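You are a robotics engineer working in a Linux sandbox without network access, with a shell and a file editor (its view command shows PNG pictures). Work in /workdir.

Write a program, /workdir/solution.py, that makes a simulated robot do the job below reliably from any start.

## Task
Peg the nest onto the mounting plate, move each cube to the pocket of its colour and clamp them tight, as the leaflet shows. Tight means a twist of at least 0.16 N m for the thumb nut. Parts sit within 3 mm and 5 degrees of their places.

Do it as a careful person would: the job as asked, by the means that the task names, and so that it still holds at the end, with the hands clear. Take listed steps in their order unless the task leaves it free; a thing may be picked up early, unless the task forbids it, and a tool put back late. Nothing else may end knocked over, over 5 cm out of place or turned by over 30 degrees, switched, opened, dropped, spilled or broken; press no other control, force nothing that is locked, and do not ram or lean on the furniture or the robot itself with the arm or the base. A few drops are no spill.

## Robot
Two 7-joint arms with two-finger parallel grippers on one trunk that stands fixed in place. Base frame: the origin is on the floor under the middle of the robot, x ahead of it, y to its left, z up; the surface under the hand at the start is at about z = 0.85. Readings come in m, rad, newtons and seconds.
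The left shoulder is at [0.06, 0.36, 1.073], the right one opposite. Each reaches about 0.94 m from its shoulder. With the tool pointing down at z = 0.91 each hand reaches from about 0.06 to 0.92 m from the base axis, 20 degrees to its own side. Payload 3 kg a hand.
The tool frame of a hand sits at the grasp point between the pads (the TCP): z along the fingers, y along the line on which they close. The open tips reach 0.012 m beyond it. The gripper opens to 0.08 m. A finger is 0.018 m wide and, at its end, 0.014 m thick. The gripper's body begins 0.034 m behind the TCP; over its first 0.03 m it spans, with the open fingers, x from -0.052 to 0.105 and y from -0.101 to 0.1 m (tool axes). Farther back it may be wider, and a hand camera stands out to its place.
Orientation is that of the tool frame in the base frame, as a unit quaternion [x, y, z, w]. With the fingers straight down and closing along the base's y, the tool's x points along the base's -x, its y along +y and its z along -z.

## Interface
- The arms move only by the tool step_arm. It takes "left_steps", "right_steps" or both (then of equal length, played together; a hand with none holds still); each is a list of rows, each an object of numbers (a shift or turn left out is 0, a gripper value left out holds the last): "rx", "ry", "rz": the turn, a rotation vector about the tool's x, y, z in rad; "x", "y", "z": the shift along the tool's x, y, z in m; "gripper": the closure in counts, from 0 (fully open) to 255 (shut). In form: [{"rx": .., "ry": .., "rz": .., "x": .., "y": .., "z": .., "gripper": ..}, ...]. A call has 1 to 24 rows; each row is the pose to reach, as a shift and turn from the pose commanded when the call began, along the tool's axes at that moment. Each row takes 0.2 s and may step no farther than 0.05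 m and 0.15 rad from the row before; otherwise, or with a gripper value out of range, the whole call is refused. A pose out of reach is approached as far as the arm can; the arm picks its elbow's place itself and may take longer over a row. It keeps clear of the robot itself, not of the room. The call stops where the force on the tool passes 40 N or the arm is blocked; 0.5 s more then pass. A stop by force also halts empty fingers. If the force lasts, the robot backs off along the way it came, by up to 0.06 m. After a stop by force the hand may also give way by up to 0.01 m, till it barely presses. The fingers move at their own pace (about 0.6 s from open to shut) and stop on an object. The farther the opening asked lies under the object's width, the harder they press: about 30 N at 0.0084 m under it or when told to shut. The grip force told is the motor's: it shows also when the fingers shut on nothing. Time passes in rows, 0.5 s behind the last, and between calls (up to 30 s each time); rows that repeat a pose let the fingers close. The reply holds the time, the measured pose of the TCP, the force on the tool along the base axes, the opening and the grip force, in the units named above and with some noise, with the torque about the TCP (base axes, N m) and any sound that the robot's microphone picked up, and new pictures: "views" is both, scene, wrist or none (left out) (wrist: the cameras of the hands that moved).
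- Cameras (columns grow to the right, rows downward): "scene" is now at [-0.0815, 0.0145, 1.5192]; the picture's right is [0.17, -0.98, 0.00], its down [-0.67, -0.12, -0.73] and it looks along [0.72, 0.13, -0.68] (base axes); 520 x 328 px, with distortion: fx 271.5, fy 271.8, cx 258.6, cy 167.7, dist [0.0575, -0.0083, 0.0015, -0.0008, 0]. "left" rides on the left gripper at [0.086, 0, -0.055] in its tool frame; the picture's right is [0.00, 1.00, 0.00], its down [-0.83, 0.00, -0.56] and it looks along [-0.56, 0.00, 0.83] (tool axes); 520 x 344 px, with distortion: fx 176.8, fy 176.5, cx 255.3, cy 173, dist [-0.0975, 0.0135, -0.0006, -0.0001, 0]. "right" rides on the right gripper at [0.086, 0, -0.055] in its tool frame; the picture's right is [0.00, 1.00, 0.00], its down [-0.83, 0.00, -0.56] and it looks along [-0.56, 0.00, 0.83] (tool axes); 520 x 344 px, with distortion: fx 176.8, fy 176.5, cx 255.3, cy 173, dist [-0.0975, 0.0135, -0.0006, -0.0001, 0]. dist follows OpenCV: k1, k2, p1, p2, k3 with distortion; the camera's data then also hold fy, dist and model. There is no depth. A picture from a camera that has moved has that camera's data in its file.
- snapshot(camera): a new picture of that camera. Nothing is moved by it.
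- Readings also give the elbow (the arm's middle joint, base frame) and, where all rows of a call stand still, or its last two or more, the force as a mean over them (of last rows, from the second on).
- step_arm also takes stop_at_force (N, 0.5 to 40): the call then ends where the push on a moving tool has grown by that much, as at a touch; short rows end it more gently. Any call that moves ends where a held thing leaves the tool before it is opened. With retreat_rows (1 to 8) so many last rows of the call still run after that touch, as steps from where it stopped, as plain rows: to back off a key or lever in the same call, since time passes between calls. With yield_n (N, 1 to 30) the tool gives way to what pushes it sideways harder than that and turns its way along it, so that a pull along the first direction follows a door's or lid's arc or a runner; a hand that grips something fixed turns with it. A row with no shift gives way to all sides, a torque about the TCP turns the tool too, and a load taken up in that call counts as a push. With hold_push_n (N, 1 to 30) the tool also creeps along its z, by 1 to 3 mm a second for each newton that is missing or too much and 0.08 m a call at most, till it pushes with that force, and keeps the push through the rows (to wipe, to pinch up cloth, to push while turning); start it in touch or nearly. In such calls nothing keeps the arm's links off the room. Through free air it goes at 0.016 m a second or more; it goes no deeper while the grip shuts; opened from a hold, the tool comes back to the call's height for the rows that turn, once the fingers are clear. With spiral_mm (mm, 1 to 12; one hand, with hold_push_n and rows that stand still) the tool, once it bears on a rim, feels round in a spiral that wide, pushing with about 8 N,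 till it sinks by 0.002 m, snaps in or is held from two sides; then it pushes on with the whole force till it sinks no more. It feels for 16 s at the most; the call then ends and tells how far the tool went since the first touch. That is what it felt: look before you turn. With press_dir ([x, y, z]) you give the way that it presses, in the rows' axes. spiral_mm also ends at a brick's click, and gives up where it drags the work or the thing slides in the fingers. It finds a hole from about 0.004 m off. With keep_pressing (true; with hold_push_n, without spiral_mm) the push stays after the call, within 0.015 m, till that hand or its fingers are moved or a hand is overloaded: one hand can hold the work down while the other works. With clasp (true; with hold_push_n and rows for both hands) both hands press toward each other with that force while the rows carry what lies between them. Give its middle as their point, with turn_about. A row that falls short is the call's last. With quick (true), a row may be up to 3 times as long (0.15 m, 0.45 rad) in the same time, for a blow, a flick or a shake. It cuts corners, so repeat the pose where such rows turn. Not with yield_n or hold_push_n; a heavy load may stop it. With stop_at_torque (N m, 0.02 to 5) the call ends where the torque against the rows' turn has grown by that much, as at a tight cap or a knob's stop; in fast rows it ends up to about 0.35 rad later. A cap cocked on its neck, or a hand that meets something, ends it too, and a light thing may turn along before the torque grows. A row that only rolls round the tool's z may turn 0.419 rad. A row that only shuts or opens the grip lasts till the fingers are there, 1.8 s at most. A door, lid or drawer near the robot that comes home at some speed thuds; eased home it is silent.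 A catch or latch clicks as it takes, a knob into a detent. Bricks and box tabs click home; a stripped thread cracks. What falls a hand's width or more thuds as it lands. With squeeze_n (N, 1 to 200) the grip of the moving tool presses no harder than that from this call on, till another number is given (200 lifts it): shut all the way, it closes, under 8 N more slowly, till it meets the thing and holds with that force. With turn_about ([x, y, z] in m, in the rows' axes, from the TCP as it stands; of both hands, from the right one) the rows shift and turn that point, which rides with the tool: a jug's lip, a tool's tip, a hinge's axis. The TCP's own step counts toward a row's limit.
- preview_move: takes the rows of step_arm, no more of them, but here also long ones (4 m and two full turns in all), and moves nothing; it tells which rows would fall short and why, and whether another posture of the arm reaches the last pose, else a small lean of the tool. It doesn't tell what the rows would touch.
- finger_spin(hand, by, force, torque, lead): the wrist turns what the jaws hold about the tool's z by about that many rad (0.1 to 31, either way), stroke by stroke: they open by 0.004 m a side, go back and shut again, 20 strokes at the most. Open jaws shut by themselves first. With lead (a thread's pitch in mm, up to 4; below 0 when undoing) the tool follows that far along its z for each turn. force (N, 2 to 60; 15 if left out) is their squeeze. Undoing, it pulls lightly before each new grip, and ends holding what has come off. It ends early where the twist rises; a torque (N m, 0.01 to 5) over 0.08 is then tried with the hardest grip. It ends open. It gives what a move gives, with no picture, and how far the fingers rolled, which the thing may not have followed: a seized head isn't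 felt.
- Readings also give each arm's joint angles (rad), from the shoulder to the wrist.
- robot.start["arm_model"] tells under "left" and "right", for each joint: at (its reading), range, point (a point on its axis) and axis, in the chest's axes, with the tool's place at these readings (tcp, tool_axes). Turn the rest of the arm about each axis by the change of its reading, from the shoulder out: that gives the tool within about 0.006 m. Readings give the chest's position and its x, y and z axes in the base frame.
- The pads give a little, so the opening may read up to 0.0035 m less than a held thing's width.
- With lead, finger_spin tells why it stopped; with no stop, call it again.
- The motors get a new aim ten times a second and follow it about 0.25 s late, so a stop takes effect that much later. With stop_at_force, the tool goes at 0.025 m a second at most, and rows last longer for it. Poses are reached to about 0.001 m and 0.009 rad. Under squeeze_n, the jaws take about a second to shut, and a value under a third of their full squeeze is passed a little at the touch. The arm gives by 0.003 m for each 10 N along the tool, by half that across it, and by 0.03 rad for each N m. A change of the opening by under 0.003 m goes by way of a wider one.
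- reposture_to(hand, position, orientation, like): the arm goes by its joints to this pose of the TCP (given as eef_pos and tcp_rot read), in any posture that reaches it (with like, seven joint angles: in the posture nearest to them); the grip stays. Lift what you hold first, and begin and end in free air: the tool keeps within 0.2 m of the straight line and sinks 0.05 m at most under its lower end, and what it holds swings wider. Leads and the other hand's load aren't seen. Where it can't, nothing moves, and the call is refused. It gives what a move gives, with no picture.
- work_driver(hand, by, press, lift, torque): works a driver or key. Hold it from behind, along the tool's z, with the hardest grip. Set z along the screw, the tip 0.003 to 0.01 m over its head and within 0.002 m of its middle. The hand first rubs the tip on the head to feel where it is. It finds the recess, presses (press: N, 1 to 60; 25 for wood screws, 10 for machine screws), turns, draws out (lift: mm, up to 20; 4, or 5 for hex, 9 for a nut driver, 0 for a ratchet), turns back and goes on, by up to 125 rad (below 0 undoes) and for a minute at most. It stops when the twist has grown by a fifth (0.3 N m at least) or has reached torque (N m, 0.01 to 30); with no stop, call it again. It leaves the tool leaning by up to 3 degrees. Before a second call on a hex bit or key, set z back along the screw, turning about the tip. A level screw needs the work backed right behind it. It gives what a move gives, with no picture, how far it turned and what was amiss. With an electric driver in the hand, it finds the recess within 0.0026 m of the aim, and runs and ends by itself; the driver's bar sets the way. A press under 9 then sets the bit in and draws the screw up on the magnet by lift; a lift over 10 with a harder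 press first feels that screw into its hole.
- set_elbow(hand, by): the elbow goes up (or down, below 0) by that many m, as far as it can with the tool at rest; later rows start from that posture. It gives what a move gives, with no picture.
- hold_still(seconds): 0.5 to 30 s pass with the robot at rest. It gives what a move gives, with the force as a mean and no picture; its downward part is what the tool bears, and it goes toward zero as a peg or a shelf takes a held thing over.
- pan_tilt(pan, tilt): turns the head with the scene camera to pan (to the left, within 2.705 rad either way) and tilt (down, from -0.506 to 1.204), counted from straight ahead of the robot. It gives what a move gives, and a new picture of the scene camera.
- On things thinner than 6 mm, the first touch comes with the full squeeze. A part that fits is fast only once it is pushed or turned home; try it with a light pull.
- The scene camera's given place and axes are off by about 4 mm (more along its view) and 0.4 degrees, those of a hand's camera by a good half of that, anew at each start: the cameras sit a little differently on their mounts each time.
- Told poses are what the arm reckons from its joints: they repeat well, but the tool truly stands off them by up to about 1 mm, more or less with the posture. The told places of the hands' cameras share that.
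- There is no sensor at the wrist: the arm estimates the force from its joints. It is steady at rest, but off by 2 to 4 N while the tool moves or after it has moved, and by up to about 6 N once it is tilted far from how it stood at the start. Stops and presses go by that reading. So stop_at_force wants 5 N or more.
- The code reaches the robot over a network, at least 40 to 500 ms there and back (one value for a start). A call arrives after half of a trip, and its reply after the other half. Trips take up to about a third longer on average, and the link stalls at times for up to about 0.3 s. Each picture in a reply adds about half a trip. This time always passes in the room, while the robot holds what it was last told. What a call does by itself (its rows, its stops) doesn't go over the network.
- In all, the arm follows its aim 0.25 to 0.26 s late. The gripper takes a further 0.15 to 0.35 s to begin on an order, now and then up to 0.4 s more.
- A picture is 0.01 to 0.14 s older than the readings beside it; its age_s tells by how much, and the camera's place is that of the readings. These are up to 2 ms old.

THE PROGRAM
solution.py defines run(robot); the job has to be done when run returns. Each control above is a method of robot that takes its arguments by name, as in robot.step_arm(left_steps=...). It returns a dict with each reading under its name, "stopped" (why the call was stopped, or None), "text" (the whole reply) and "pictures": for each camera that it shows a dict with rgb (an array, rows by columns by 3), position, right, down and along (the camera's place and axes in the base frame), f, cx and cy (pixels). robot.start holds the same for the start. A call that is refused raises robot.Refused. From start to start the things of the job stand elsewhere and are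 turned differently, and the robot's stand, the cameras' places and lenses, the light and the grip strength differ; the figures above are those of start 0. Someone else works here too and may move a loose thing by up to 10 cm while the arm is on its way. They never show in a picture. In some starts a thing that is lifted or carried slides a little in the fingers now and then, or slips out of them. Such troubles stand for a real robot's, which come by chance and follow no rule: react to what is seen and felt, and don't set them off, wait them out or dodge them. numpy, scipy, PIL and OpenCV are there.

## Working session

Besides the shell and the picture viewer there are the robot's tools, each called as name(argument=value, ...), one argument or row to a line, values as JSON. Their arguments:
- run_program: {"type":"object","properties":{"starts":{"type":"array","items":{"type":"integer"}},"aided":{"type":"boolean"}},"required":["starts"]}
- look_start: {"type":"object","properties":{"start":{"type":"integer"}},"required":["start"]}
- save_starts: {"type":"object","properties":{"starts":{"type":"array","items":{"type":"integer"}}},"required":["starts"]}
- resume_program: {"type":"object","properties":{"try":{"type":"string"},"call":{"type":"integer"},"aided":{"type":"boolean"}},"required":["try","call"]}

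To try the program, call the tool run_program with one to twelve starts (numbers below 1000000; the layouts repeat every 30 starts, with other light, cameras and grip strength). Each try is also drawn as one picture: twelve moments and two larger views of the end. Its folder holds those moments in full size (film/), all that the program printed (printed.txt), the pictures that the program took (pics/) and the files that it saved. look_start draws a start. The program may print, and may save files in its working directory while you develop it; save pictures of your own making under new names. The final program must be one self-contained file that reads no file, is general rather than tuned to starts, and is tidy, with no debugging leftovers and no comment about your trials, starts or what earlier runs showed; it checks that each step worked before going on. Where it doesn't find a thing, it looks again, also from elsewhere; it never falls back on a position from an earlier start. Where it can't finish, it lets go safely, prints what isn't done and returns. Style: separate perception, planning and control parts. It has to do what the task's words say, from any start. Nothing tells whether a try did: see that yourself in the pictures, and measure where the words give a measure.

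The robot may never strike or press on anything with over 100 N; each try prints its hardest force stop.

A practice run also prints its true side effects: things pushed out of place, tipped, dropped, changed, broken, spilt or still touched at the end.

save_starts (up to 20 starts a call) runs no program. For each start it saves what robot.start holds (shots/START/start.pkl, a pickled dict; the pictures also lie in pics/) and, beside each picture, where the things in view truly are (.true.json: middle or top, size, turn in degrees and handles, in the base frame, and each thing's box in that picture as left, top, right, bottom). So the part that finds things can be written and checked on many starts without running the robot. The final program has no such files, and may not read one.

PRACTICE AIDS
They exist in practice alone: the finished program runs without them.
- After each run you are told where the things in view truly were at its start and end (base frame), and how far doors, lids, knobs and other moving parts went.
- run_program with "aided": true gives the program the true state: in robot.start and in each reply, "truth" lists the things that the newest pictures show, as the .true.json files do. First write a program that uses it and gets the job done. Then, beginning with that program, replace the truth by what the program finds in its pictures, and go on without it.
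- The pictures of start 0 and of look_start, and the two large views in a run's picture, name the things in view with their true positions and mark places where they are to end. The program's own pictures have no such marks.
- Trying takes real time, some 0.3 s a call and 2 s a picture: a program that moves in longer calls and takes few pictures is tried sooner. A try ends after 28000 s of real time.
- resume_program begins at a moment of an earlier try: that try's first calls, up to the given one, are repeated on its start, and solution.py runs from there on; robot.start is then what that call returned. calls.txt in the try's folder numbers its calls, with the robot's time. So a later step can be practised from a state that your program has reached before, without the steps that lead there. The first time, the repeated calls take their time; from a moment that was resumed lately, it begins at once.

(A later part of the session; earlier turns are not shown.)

```bash
cd /workdir; cat dev/trace.py dev/x1.py dev/t_lib.py dev/t_plan.py dev/t_survey.py dev/mo.py; cat tmp/tr.py; python3 tmp/tr.py
```

```text
# ---- development tracing ----
import pickle as _pk, time as _time, traceback as _tb
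np.set_printoptions(precision=4, suppress=True, linewidth=200)
_log = open('log.txt', 'w', buffering=1)
def L(*a): print(*a, file=_log)
def _p(T): return '(%.4f %.4f %.4f y%.1f t%.1f)' % (*T[:3, 3], math.degrees(yaw_of(T)), math.degrees(tilt_of(T)))
_N = [0]; _truth = [[]]
_NAMES = {'cube nest': NEST, 'cross clamp': CLAMP, 'thumb nut': NUT, 'blue cube': CUBES['blue'], 'red cube': CUBES['red'], 'white cube': CUBES['white'], 'nest kit tray': TRAY}
class _Robot:
    def __init__(s, r): s._r = r; s.start = r.start; s.Refused = r.Refused; s.last = r.start
    def __getattr__(s, name):
        def call(**k):
            _N[0] += 1
            short = {a: (b if not a.endswith('_steps') else '%d rows, last %s' % (len(b), {c: round(v, 4) for c, v in b[-1].items() if abs(v) > 5e-5}) + (' g%s' % b[0]['gripper'] if 'gripper' in b[0] else '')) for a, b in k.items()}
            try: r = getattr(s._r, name)(**k)
            except s.Refused as e:
                L('#%d' % _N[0], name, short, 'REFUSED', e); raise
            side = k.get('hand') or k.get('camera') or ('left' if 'left_steps' in k else 'right')
            L('#%d' % _N[0], name, short)
            if name == 'snapshot':
                _truth[0] = r.get('truth') or []
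                _pk.dump(dict(pic=r['pictures'][side], truth=_truth[0], last={a: b for a, b in s.last.items() if a != 'pictures'}), open('%03d.pkl' % _N[0], 'wb'))
            elif name == 'preview_move': L('     ', r['text'])
            else:
                s.last = r
                extra = [l for l in r['text'].split('\n') if not l.startswith(('left', 'right', 'chest', 'head', 'time_s', 'truth')) and l.strip()]
                L('      t%.1f' % r['time_s'], np.array(r[side + '_eef_pos']), 'F', r[side + '_force'], 'T', r[side + '_torque'], 'gap', r[side + '_finger_gap'], r[side + '_grasp_force'], ' | '.join(extra)[:600])
            return r
        return call
def _vs_truth(m):
    ts = [t for t in _truth[0] if _NAMES.get(t['name']) is m.part]
    if not ts: return ''
    mid = {NEST: 0.0425, CLAMP: 0.01, NUT: 0.008, TRAY: 0.007}.get(m.part, 0.025)
    c = transform(m.pose, [0, 0, mid]); t = min(ts, key=lambda t: np.linalg.norm(c - t['centre']))
    return 'err %s dyaw %.1f truetilt %s' % (((c - t['centre']) * 1000).round(1), math.degrees(wrap(yaw_of(m.pose) - math.radians(t['yaw'] + 90), m.part.period)), t['tilt'])
_fit = fit
def fit(part, guess, views, freedom, *a, **k):
    m = _fit(part, guess, views, freedom, *a, **k)
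    L('   fit', part.name, _p(m.pose), 'd', ((m.pose - guess)[:3, 3] * 1000).round(1), 'q %.2f/%.2f n%d' % (m.support, m.colour, m.count), 'inhand' if freedom is IN_HAND else '', _vs_truth(m))
    return m
_cal = calibrate
def calibrate(views, poses):
    r = _cal(views, poses); L('   calib', len(views), r[0], _p(r[1])); return r
_follow = Hand.follow
def _f(self, *a, **k):
    r = _follow(self, *a, **k); d = self.pose[:3, 3] - self.aim[:3, 3]
    L('         off', (d * 1000).round(1), np.degrees(turn_vector(self.pose[:3, :3] @ self.aim[:3, :3].T)).round(2)); return r
Hand.follow = _f
_print = print
def print(*a, **k):
    _print(*a, **k)
    if 'file' not in k: _print('PRINT', *a, file=_log)
_run = run
def run(robot):
    try: _run(_Robot(robot))
    except Exception:
        L(_tb.format_exc()); _print(_tb.format_exc()[-600:])

def _x(robot):
    j = Job(robot); s = j.scene; h = j.hands[ARMS[0]]
    for k in range(8):
        h.move(raised(h.aim, 0.0015), settle=2); L('Q', h.pose[:3,3], h.force, h.reply.get('left_mean force'))
        if h.force[2] < -9: break
    h.glide_to(raised(h.aim, 0.008))
    g = raised(h.aim, 0.9291 - h.aim[2,3])
    for off,yaw in ((0.0015,0),(0.003,0),(0,0.02),(0,0.04)):
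        t = shifted(g @ upright(yaw=yaw), (off,0,0))
        h.glide_to(raised(t, 0.012)); h.feel(raised(t, -0.003), 0.0015)
        L('Q', off, yaw, (h.pose[:3,3]-g[:3,3])*1000, h.force, h.reply['left_torque'])
        if h.pose[2,3]-g[2,3] > 0.003:
            h.press(10, spiral_mm=4); L('Q   spiral', (h.pose[:3,3]-g[:3,3])*1000, h.force, h.reply['stopped'])
        h.feel(raised(h.aim, 0.018), 0.003); L('Q   up', (h.pose[:3,3]-g[:3,3])*1000, h.force, h.reply['stopped'])
_run = _x
import glob,pickle,time,sys,os
_src=''.join(open(f).read() for f in sorted(glob.glob('/workdir/dev/parts/*.py')))
open('/workdir/tmp/_parts.py','w').write(_src)
sys.path.insert(0,'/workdir/tmp')
from _parts import *
import _parts as M
np.set_printoptions(precision=2, suppress=True, linewidth=170)
def loadv(f,corr=np.zeros(6)):
    d=pickle.load(open(f,'rb'));p=d['pic'];L=d['last'];hand=[]
    for h in('left','right'):
        T=frame(L[h+'_eef_pos'],Rotation.from_quat(L[h+'_tcp_rot']).as_matrix())
        if np.linalg.norm(T[:3,3]-p['position'])<0.12:
            hand=placed(finger_solids(L[h+'_finger_gap'])+HAND_BODY[:1],T); tool=T
    v=View(p,corr,hand); v.truth=d['truth']; v.last=L
    if hand: v.tool=tool
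    return v
def draw(view,matches,sc=3,crop=True,others=()):
    im=cv2.resize((np.clip(view.image[...,::-1]*0.6,0,1)**0.85*255).astype(np.uint8),None,fx=sc,fy=sc,interpolation=cv2.INTER_CUBIC)
    allp=[]
    for m in matches:
        s=observe(view,m.part,m.pose,1.5,others)
        if not len(s[0]): continue
        e=edge_errors(view,m.pose,s); px=view.project(transform(m.pose,s[0])); allp.append(px)
        for p,w,er in zip(px,s[3],e):
            q=((p+0.5)*sc-0.5)*16
            cv2.circle(im,(int(q[0]),int(q[1])),20,(0,255,0) if w>0.5 and abs(er)<0.7 else (255,0,255),-1,cv2.LINE_AA,4)
    if crop and allp:
        a=np.vstack(allp);c=(a.min(0)+a.max(0))/2*sc;h=int(crop)//2 if crop is not True else 150
        im=cv2.getRectSubPix(im,(2*h,2*h),(float(c[0]),float(c[1])))
    return im
def sheet(ims,cols,out='/workdir/tmp/a.png'):
    H=max(i.shape[0] for i in ims);W=max(i.shape[1] for i in ims)
    ims=[cv2.copyMakeBorder(i,0,H-i.shape[0],0,W-i.shape[1],0) for i in ims]
    while len(ims)%cols: ims.append(np.zeros_like(ims[0]))
    cv2.imwrite(out,np.vstack([np.hstack(ims[i:i+cols]) for i in range(0,len(ims),cols)]))
def label(im,t): cv2.putText(im,t,(3,14),0,0.45,(0,255,255),1,cv2.LINE_AA); return im
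NAMES={'cube nest':NEST,'cross clamp':CLAMP,'thumb nut':NUT,'blue cube':CUBES['blue'],'red cube':CUBES['red'],'white cube':CUBES['white']}
def truepose(t):
    part=NAMES[t['name']]
    dz={NEST:0.0505-0.008,CLAMP:0.01,NUT:0.008}.get(part,0.025)
    return upright(t['centre'][0],t['centre'][1],t['centre'][2]-dz,math.radians(t['yaw']+(90 if part is NEST else 0)))
def err(m,t):
    T=truepose(t); mid={NEST:0.0425,CLAMP:0.01,NUT:0.008}.get(m.part,0.025)
    return np.r_[(transform(m.pose,[0,0,mid])-t['centre'])*1000,math.degrees(wrap(yaw_of(m.pose)-yaw_of(T),m.part.period)) if m.part is not NUT else 0,math.degrees(tilt_of(m.pose))-t['tilt']]
from t_lib import *
import json
for s in range(30):
    T={}
    for c in ('scene','left','right'):
        for t in json.load(open(f'shots/{s}/pics/000_{c}.true.json'))['things']:
            T[(t['name'],tuple(t.get('centre',())))]=t
    T=list(T.values())
    tray=[t for t in T if 'tray' in t['name']][0]['centre']
    plate=upright(tray[0]-0.05,tray[1]-0.31,0.865)
    things=[[NAMES[t['name']],truepose(t)] for t in T if t['name'] in NAMES]
    fixed=placed(PLATE.hull+BACKDROP,plate)+placed(TRAY.hull,upright(tray[0],tray[1],0.85))
    steps=[(NEST,plate,0.04)]+[(CUBES[c],plate@upright(i*POCKET_OFFSET,j*POCKET_OFFSET,FLOOR_Z),0.07) for c,i,j in POCKETS]+[(CLAMP,plate@upright(0,0,0.055,QUARTER/2),0.06),(NUT,plate@upright(0,0,STUD_Z),0.03)]
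    done=set();o=[];t0=time.time()
    for part,seat,h in steps:
        k=min((k for k,t in enumerate(things) if t[0] is part and k not in done),key=lambda k:things[k][1][0,3])
        if part is NUT and things[k][1][2,3]<0.849: things[k][1]=raised(things[k][1],0.003)
        for _ in range(3):
            obs=fixed+[x for n,t in enumerate(things) if n!=k for x in placed(t[0].hull,t[1])]
            tr=plan_fitting(part,things[k][1],seat,h,obs) or plan_relay(part,things[k][1],free_spots(part,things[k][1],plate,seat,obs),obs)
            if tr is None: o.append(part.name+' NONE'); things[k][1]=seat;break
            g=tr.grasp; lean=math.degrees(math.acos(min(1,-g.hold[2,2])))
            o.append(f"{part.name.split()[0 if 'cube' in part.name else -1][:2]}:{g.arm.side[0]}{g.cost:.1f}"+('' if tr.final else f"[{lean:.0f}>{tr.goal[0,3]:.2f},{tr.goal[1,3]:.2f}]"))
            things[k][1]=tr.goal
            if tr.final: break
        done.add(k)
    print(s,f'{time.time()-t0:.0f}s',' '.join(o))
from t_lib import *
for d in sorted(glob.glob('runs/007_*')):
    V={n:loadv(f'{d}/{n}.pkl') for n in('L1','L2','R1','R2')}
    T=list({(t['name'],tuple(t['centre'])):t for v in V.values() for t in v.truth}.values())
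    o=[];t0=time.time()
    for part,vs in ((PLATE,'L1 L2'),(NEST,'L1 L2'),(CLAMP,'L1 L2'),(NUT,'L1 L2'),*[(c,'R1 R2') for c in CUBES.values()]):
        ms=find(part,[V[n] for n in vs.split()])
        ts=[t for t in T if NAMES.get(t['name']) is part]
        s=part.name.split()[0 if 'cube' in part.name else -1]+':'
        for m in ms:
            if part is PLATE: s+=f' ({m.pose[0,3]:.3f},{m.pose[1,3]:.3f}) q{m.support:.2f}/{m.colour:.2f}';continue
            e=min((err(m,t) for t in ts),key=lambda e:np.linalg.norm(e[:2]))
            s+=(f' {np.linalg.norm(e[:2]):.0f}mm,{e[3]:.0f}d' if np.linalg.norm(e[:2])<15 else f' FALSE({m.pose[0,3]:.2f},{m.pose[1,3]:.2f})')+f' q{m.support:.2f}/{m.colour:.2f}'
        if len(ms)<max(1,len(ts)): s+=' MISS'
        o.append(s)
    print(d[-2:],f'{time.time()-t0:.1f}s',' | '.join(o))
import sys,pickle,cv2,numpy as np
# usage: mo.py out scale cols files...
out,sc,cols=sys.argv[1],float(sys.argv[2]),int(sys.argv[3])
ims=[]
for f in sys.argv[4:]:
    crop=None
    if '@' in f: f,c=f.split('@'); crop=list(map(int,c.split(',')))
    if f.endswith('.pkl'): im=pickle.load(open(f,'rb'))['pic']['rgb'][:,:,::-1]
    else: im=cv2.imread(f)
    if crop: im=im[crop[1]:crop[3],crop[0]:crop[2]]
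    im=cv2.resize(im,None,fx=sc,fy=sc,interpolation=cv2.INTER_CUBIC)
    cv2.putText(im,f.split('/')[-1][:-4],(5,18),0,0.6,(0,255,255),2)
    ims.append(im)
H=max(i.shape[0] for i in ims);W=max(i.shape[1] for i in ims)
ims=[cv2.copyMakeBorder(i,0,H-i.shape[0],0,W-i.shape[1],0) for i in ims]
while len(ims)%cols: ims.append(np.zeros_like(ims[0]))
cv2.imwrite(out,np.vstack([np.hstack(ims[i:i+cols]) for i in range(0,len(ims),cols)]))
import json,pickle
for s in range(30):
    T={}
    for c in ('scene','left','right'):
        for t in json.load(open(f'shots/{s}/pics/000_{c}.true.json'))['things']:
            T[(t['name'],tuple(t.get('centre',())))]=t
    d=pickle.load(open(f'shots/{s}/start.pkl','rb'))
    o=[]
    for k,t in sorted(T.items()):
        if 'size' not in t: o.append(str(t)); continue
        n=t['name'].replace('cube fixture ','').replace('nest kit ','').replace(' cube','').replace('cube ','').replace('cross ','').replace('thumb ','')
        o.append(f"{n}({t['centre'][0]:.2f},{t['centre'][1]:.2f},{t['foot_top_z'][0]:.3f},y{t['yaw']:.0f}"+(f",t{t['tilt']}" if t['tilt'] else '')+")")
    print(s,' '.join(o))
0 blue(0.78,-0.09,0.850,y16) blue(0.81,-0.19,0.850,y103) clamp(0.71,0.46,0.854,y19) nest(0.55,0.23,0.849,y113,t2) tray(0.71,0.36,0.850,y-90) red(0.89,-0.22,0.850,y49) nut(0.61,0.36,0.850,y-117) white(0.55,-0.08,0.850,y18)
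1 blue(0.72,-0.27,0.850,y-178) blue(0.89,-0.38,0.850,y-41) clamp(0.68,0.41,0.854,y-48) leaflet(0.92,0.14,0.850,y-90) nest(0.65,0.22,0.854,y-162,t1) tray(0.66,0.36,0.850,y-90) red(0.68,-0.14,0.850,y-66) nut(0.53,0.54,0.850,y146) white(0.84,-0.26,0.850,y-107)
2 blue(0.57,-0.22,0.850,y-130) blue(0.69,-0.19,0.850,y-21) clamp(0.72,0.47,0.854,y-48) nest(0.78,0.30,0.855,y94) tray(0.71,0.41,0.850,y-90) red(0.92,-0.27,0.850,y120) nut(0.58,0.39,0.850,y126) white(0.83,-0.28,0.850,y26)
3 blue(0.54,-0.40,0.850,y-72) blue(0.73,-0.39,0.850,y177) clamp(0.72,0.32,0.854,y-48) nest(0.55,0.18,0.850,y3) tray(0.71,0.26,0.850,y-90) red(0.74,-0.24,0.850,y-106) nut(0.58,0.34,0.850,y80) white(0.95,-0.35,0.850,y-16)
4 blue(0.73,-0.29,0.850,y16) blue(0.81,-0.38,0.850,y-63) clamp(0.68,0.41,0.854,y-48) leaflet(0.92,0.14,0.850,y-90) nest(0.62,0.24,0.855,y7) tray(0.66,0.36,0.850,y-90) red(0.54,-0.28,0.850,y7) nut(0.80,0.39,0.850,y74) white(0.82,-0.20,0.850,y-59)
5 blue(0.58,-0.11,0.850,y-50) blue(0.85,-0.35,0.850,y56) clamp(0.68,0.41,0.854,y-48) nest(0.66,0.27,0.854,y-90) tray(0.66,0.36,0.850,y-90) red(0.78,-0.14,0.850,y107) nut(0.64,0.17,0.850,y-177) white(0.91,-0.19,0.850,y-83)
6 blue(0.53,-0.38,0.850,y15) blue(0.79,-0.26,0.850,y154) clamp(0.66,0.48,0.854,y-48) nest(0.61,0.23,0.855,y-158) tray(0.66,0.36,0.850,y-90) red(0.64,-0.23,0.850,y-156) nut(0.81,0.39,0.850,y123) white(0.97,-0.25,0.850,y156)
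7 blue(0.81,-0.40,0.850,y23) blue(0.84,-0.31,0.850,y84) clamp(0.61,0.38,0.850,y-43) leaflet(0.92,-0.06,0.850,y-90) nest(0.54,-0.01,0.855,y-72) {'name': 'feeder power switch', 'centre': [0.97, 0.209, 0.964], 'handles': [[0.967, 0.209, 0.964]], 'moves': 'turns', 'axis': [0.0, 1.0, 0.0], 'pivot': [0.973, 0.209, 0.965], 'now': -12.0, 'shut_open': [-12.0, 12.0]} tray(0.66,0.16,0.850,y-90) red(0.56,-0.48,0.850,y-145) nut(0.53,0.19,0.850,y-130) white(0.94,-0.35,0.850,y-77)
8 blue(0.76,-0.27,0.850,y129) blue(0.77,-0.48,0.850,y-53) clamp(0.68,0.32,0.854,y-48) leaflet(0.92,0.04,0.850,y-90) nest(0.57,0.13,0.848,y162,t4) tray(0.66,0.26,0.850,y-90) red(0.56,-0.24,0.850,y148) nut(0.52,0.26,0.850,y-74) white(0.52,-0.47,0.850,y126)
9 blue(0.55,-0.35,0.850,y-109) blue(0.64,-0.28,0.850,y154) clamp(0.68,0.36,0.854,y-48) leaflet(0.92,0.09,0.850,y-90) nest(0.72,0.17,0.855,y18) tray(0.66,0.31,0.850,y-90) red(0.79,-0.17,0.850,y100) nut(0.54,0.22,0.850,y-58) white(0.76,-0.35,0.850,y-132)
10 blue(0.56,-0.14,0.850,y-116) blue(0.77,-0.18,0.850,y96) clamp(0.67,0.38,0.854,y-48) nest(0.66,0.24,0.854,y-90) {'name': 'feeder power switch', 'centre': [0.97, 0.359, 0.964], 'handles': [[0.967, 0.359, 0.964]], 'moves': 'turns', 'axis': [0.0, 1.0, 0.0], 'pivot': [0.973, 0.359, 0.965], 'now': -12.0, 'shut_open': [-12.0, 12.0]} tray(0.66,0.33,0.850,y-90) red(0.88,-0.19,0.850,y173) nut(0.54,0.40,0.850,y-42) white(0.52,-0.32,0.850,y102)
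11 blue(0.63,-0.56,0.850,y-25) blue(0.93,-0.38,0.850,y165) clamp(0.73,0.29,0.854,y-42) nest(0.71,0.12,0.854,y-90) tray(0.71,0.21,0.850,y-90) red(0.81,-0.23,0.850,y108) nut(0.56,0.24,0.850,y174) white(0.67,-0.35,0.850,y30)
12 blue(0.69,-0.30,0.850,y90) blue(0.84,-0.22,0.850,y4) clamp(0.68,0.32,0.854,y-48) nest(0.66,0.17,0.854,y-90) tray(0.66,0.26,0.850,y-90) red(0.78,-0.50,0.850,y-70) nut(0.54,0.17,0.850,y55) white(0.96,-0.44,0.850,y81)
13 blue(0.67,-0.41,0.850,y-24) blue(0.78,0.01,0.850,y2) clamp(0.68,0.41,0.854,y-48) nest(0.71,0.23,0.855,y-8) tray(0.66,0.36,0.850,y-90) red(0.76,-0.26,0.850,y-153) nut(0.61,0.56,0.850,y-21) white(0.58,-0.13,0.850,y155)
14 blue(0.83,-0.20,0.850,y-5) blue(0.94,-0.37,0.850,y-48) clamp(0.78,0.41,0.854,y-48) nest(0.79,0.21,0.854,y67,t1) tray(0.76,0.36,0.850,y-90) red(0.68,-0.26,0.850,y108) nut(0.66,0.47,0.850,y160) white(0.75,-0.40,0.850,y134)
15 blue(0.74,-0.10,0.850,y-99) blue(0.91,-0.24,0.850,y36) clamp(0.70,0.49,0.854,y79) leaflet(0.97,0.19,0.850,y-90) nest(0.64,0.27,0.855,y120,t1) tray(0.71,0.41,0.850,y-90) red(0.82,-0.14,0.850,y100) nut(0.83,0.30,0.850,y127) white(0.56,-0.29,0.850,y-95)
16 blue(0.53,-0.19,0.850,y39) blue(0.96,-0.33,0.850,y26) clamp(0.68,0.32,0.854,y-48) nest(0.66,0.17,0.854,y-90) tray(0.66,0.26,0.850,y-90) red(0.68,-0.47,0.850,y57) nut(0.56,0.43,0.850,y-66) white(0.73,-0.38,0.850,y-63)
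17 blue(0.76,-0.42,0.850,y124) blue(0.89,-0.31,0.850,y156) clamp(0.69,0.31,0.854,y106) leaflet(0.97,-0.01,0.850,y-90) nest(0.61,0.05,0.855,y93) {'name': 'feeder power switch', 'centre': [1.02, 0.259, 0.964], 'handles': [[1.017, 0.259, 0.964]], 'moves': 'turns', 'axis': [0.0, 1.0, 0.0], 'pivot': [1.023, 0.259, 0.965], 'now': -12.0, 'shut_open': [-12.0, 12.0]} tray(0.71,0.21,0.850,y-90) red(0.71,-0.27,0.850,y143) nut(0.56,0.19,0.850,y87) white(0.88,-0.43,0.850,y-32)
18 blue(0.72,-0.14,0.850,y-107) blue(0.75,-0.39,0.850,y-24) clamp(0.68,0.36,0.854,y-48) leaflet(0.92,0.09,0.850,y-90) nest(0.60,0.17,0.854,y-140,t1) {'name': 'feeder power switch', 'centre': [0.97, 0.359, 0.964], 'handles': [[0.967, 0.359, 0.964]], 'moves': 'turns', 'axis': [0.0, 1.0, 0.0], 'pivot': [0.973, 0.359, 0.965], 'now': -12.0, 'shut_open': [-12.0, 12.0]} tray(0.66,0.31,0.850,y-90) red(0.52,-0.31,0.850,y88) nut(0.53,0.35,0.850,y-1) white(0.60,-0.39,0.850,y-125)
19 blue(0.60,-0.45,0.850,y72) blue(0.91,-0.31,0.850,y-27) clamp(0.78,0.32,0.854,y-48) nest(0.81,0.12,0.854,y-118,t1) tray(0.76,0.26,0.850,y-90) red(0.98,-0.39,0.850,y22) nut(0.67,0.52,0.845,y94,t17) white(0.74,-0.18,0.850,y-82)
20 blue(0.54,-0.32,0.850,y-97) blue(0.98,-0.32,0.850,y-89) clamp(0.68,0.41,0.854,y-48) leaflet(0.92,0.14,0.850,y-90) nest(0.61,0.21,0.855,y102) tray(0.66,0.36,0.850,y-90) red(0.65,-0.28,0.850,y-75) nut(0.46,0.39,0.850,y128) white(0.81,-0.28,0.850,y-12)
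21 blue(0.78,-0.21,0.850,y94) blue(0.84,-0.29,0.850,y67) clamp(0.68,0.36,0.854,y-48) leaflet(0.92,0.09,0.850,y-90) nest(0.59,0.16,0.855,y10) {'name': 'feeder power switch', 'centre': [0.97, 0.359, 0.964], 'handles': [[0.967, 0.359, 0.964]], 'moves': 'turns', 'axis': [0.0, 1.0, 0.0], 'pivot': [0.973, 0.359, 0.965], 'now': -12.0, 'shut_open': [-12.0, 12.0]} tray(0.66,0.31,0.850,y-90) red(0.64,-0.46,0.850,y118) nut(0.64,0.52,0.850,y65) white(0.66,-0.35,0.850,y-35)
22 blue(0.88,-0.29,0.850,y72) blue(0.89,-0.39,0.850,y118) clamp(0.73,0.30,0.854,y-31) nest(0.71,0.12,0.854,y-90) tray(0.71,0.21,0.850,y-90) red(0.59,-0.45,0.850,y-64) nut(0.68,0.02,0.844,y-17,t17) white(0.77,-0.50,0.850,y85)
23 blue(0.92,-0.37,0.850,y107) blue(0.92,-0.24,0.850,y-6) clamp(0.69,0.33,0.854,y28) leaflet(0.97,0.04,0.850,y-90) nest(0.73,0.12,0.855,y-88) {'name': 'feeder power switch', 'centre': [1.021, 0.308, 0.964], 'handles': [[1.017, 0.308, 0.964]], 'moves': 'turns', 'axis': [0.0, 1.0, 0.0], 'pivot': [1.023, 0.308, 0.965], 'now': -12.0, 'shut_open': [-12.0, 12.0]} tray(0.71,0.26,0.850,y-90) red(0.81,-0.31,0.850,y-73) nut(0.60,0.15,0.850,y-77) white(0.80,-0.15,0.850,y136)
24 blue(0.78,-0.33,0.850,y-26) blue(0.86,-0.34,0.850,y176) clamp(0.76,0.39,0.854,y-159) nest(0.80,0.21,0.855,y12) tray(0.76,0.31,0.850,y-90) red(0.64,-0.17,0.850,y56) nut(0.52,0.36,0.844,y128,t18) white(0.82,-0.18,0.850,y-125)
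25 blue(0.75,-0.17,0.850,y-168) blue(0.78,-0.34,0.850,y97) clamp(0.70,0.32,0.854,y117) nest(0.56,0.12,0.849,y-43,t5) tray(0.71,0.31,0.850,y-90) red(0.67,-0.40,0.850,y-174) nut(0.74,0.43,0.854,y160) white(0.89,-0.45,0.850,y-170)
26 blue(0.59,-0.27,0.850,y12) blue(0.96,-0.14,0.850,y-179) clamp(0.72,0.47,0.854,y-48) leaflet(0.97,0.19,0.850,y-90) nest(0.72,0.27,0.854,y39,t1) tray(0.71,0.41,0.850,y-90) red(0.69,-0.27,0.850,y84) nut(0.56,0.26,0.850,y-67) white(0.73,-0.13,0.850,y-91)
27 blue(0.59,-0.27,0.850,y13) blue(0.85,-0.47,0.850,y26) clamp(0.68,0.32,0.854,y-48) nest(0.51,0.07,0.848,y-140,t5) tray(0.66,0.26,0.850,y-90) red(0.48,-0.24,0.850,y-122) nut(0.52,0.33,0.844,y105,t17) white(0.93,-0.28,0.850,y32)
28 blue(0.65,-0.29,0.850,y83) blue(0.83,-0.39,0.850,y-93) clamp(0.68,0.21,0.854,y-48) nest(0.67,0.03,0.855,y164) tray(0.66,0.16,0.850,y-90) red(0.55,-0.59,0.850,y-85) nut(0.50,0.21,0.850,y-161) white(0.76,-0.51,0.850,y169)
29 blue(0.58,-0.18,0.850,y36) blue(0.76,-0.35,0.850,y58) clamp(0.72,0.36,0.854,y-48) leaflet(0.97,0.09,0.850,y-90) nest(0.77,0.18,0.855,y79) {'name': 'feeder power switch', 'centre': [1.02, 0.359, 0.964], 'handles': [[1.017, 0.359, 0.964]], 'moves': 'turns', 'axis': [0.0, 1.0, 0.0], 'pivot': [1.023, 0.359, 0.965], 'now': -12.0, 'shut_open': [-12.0, 12.0]} tray(0.71,0.31,0.850,y-90) red(0.90,-0.44,0.850,y74) nut(0.56,0.17,0.850,y-40) white(0.80,-0.23,0.850,y84)
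```

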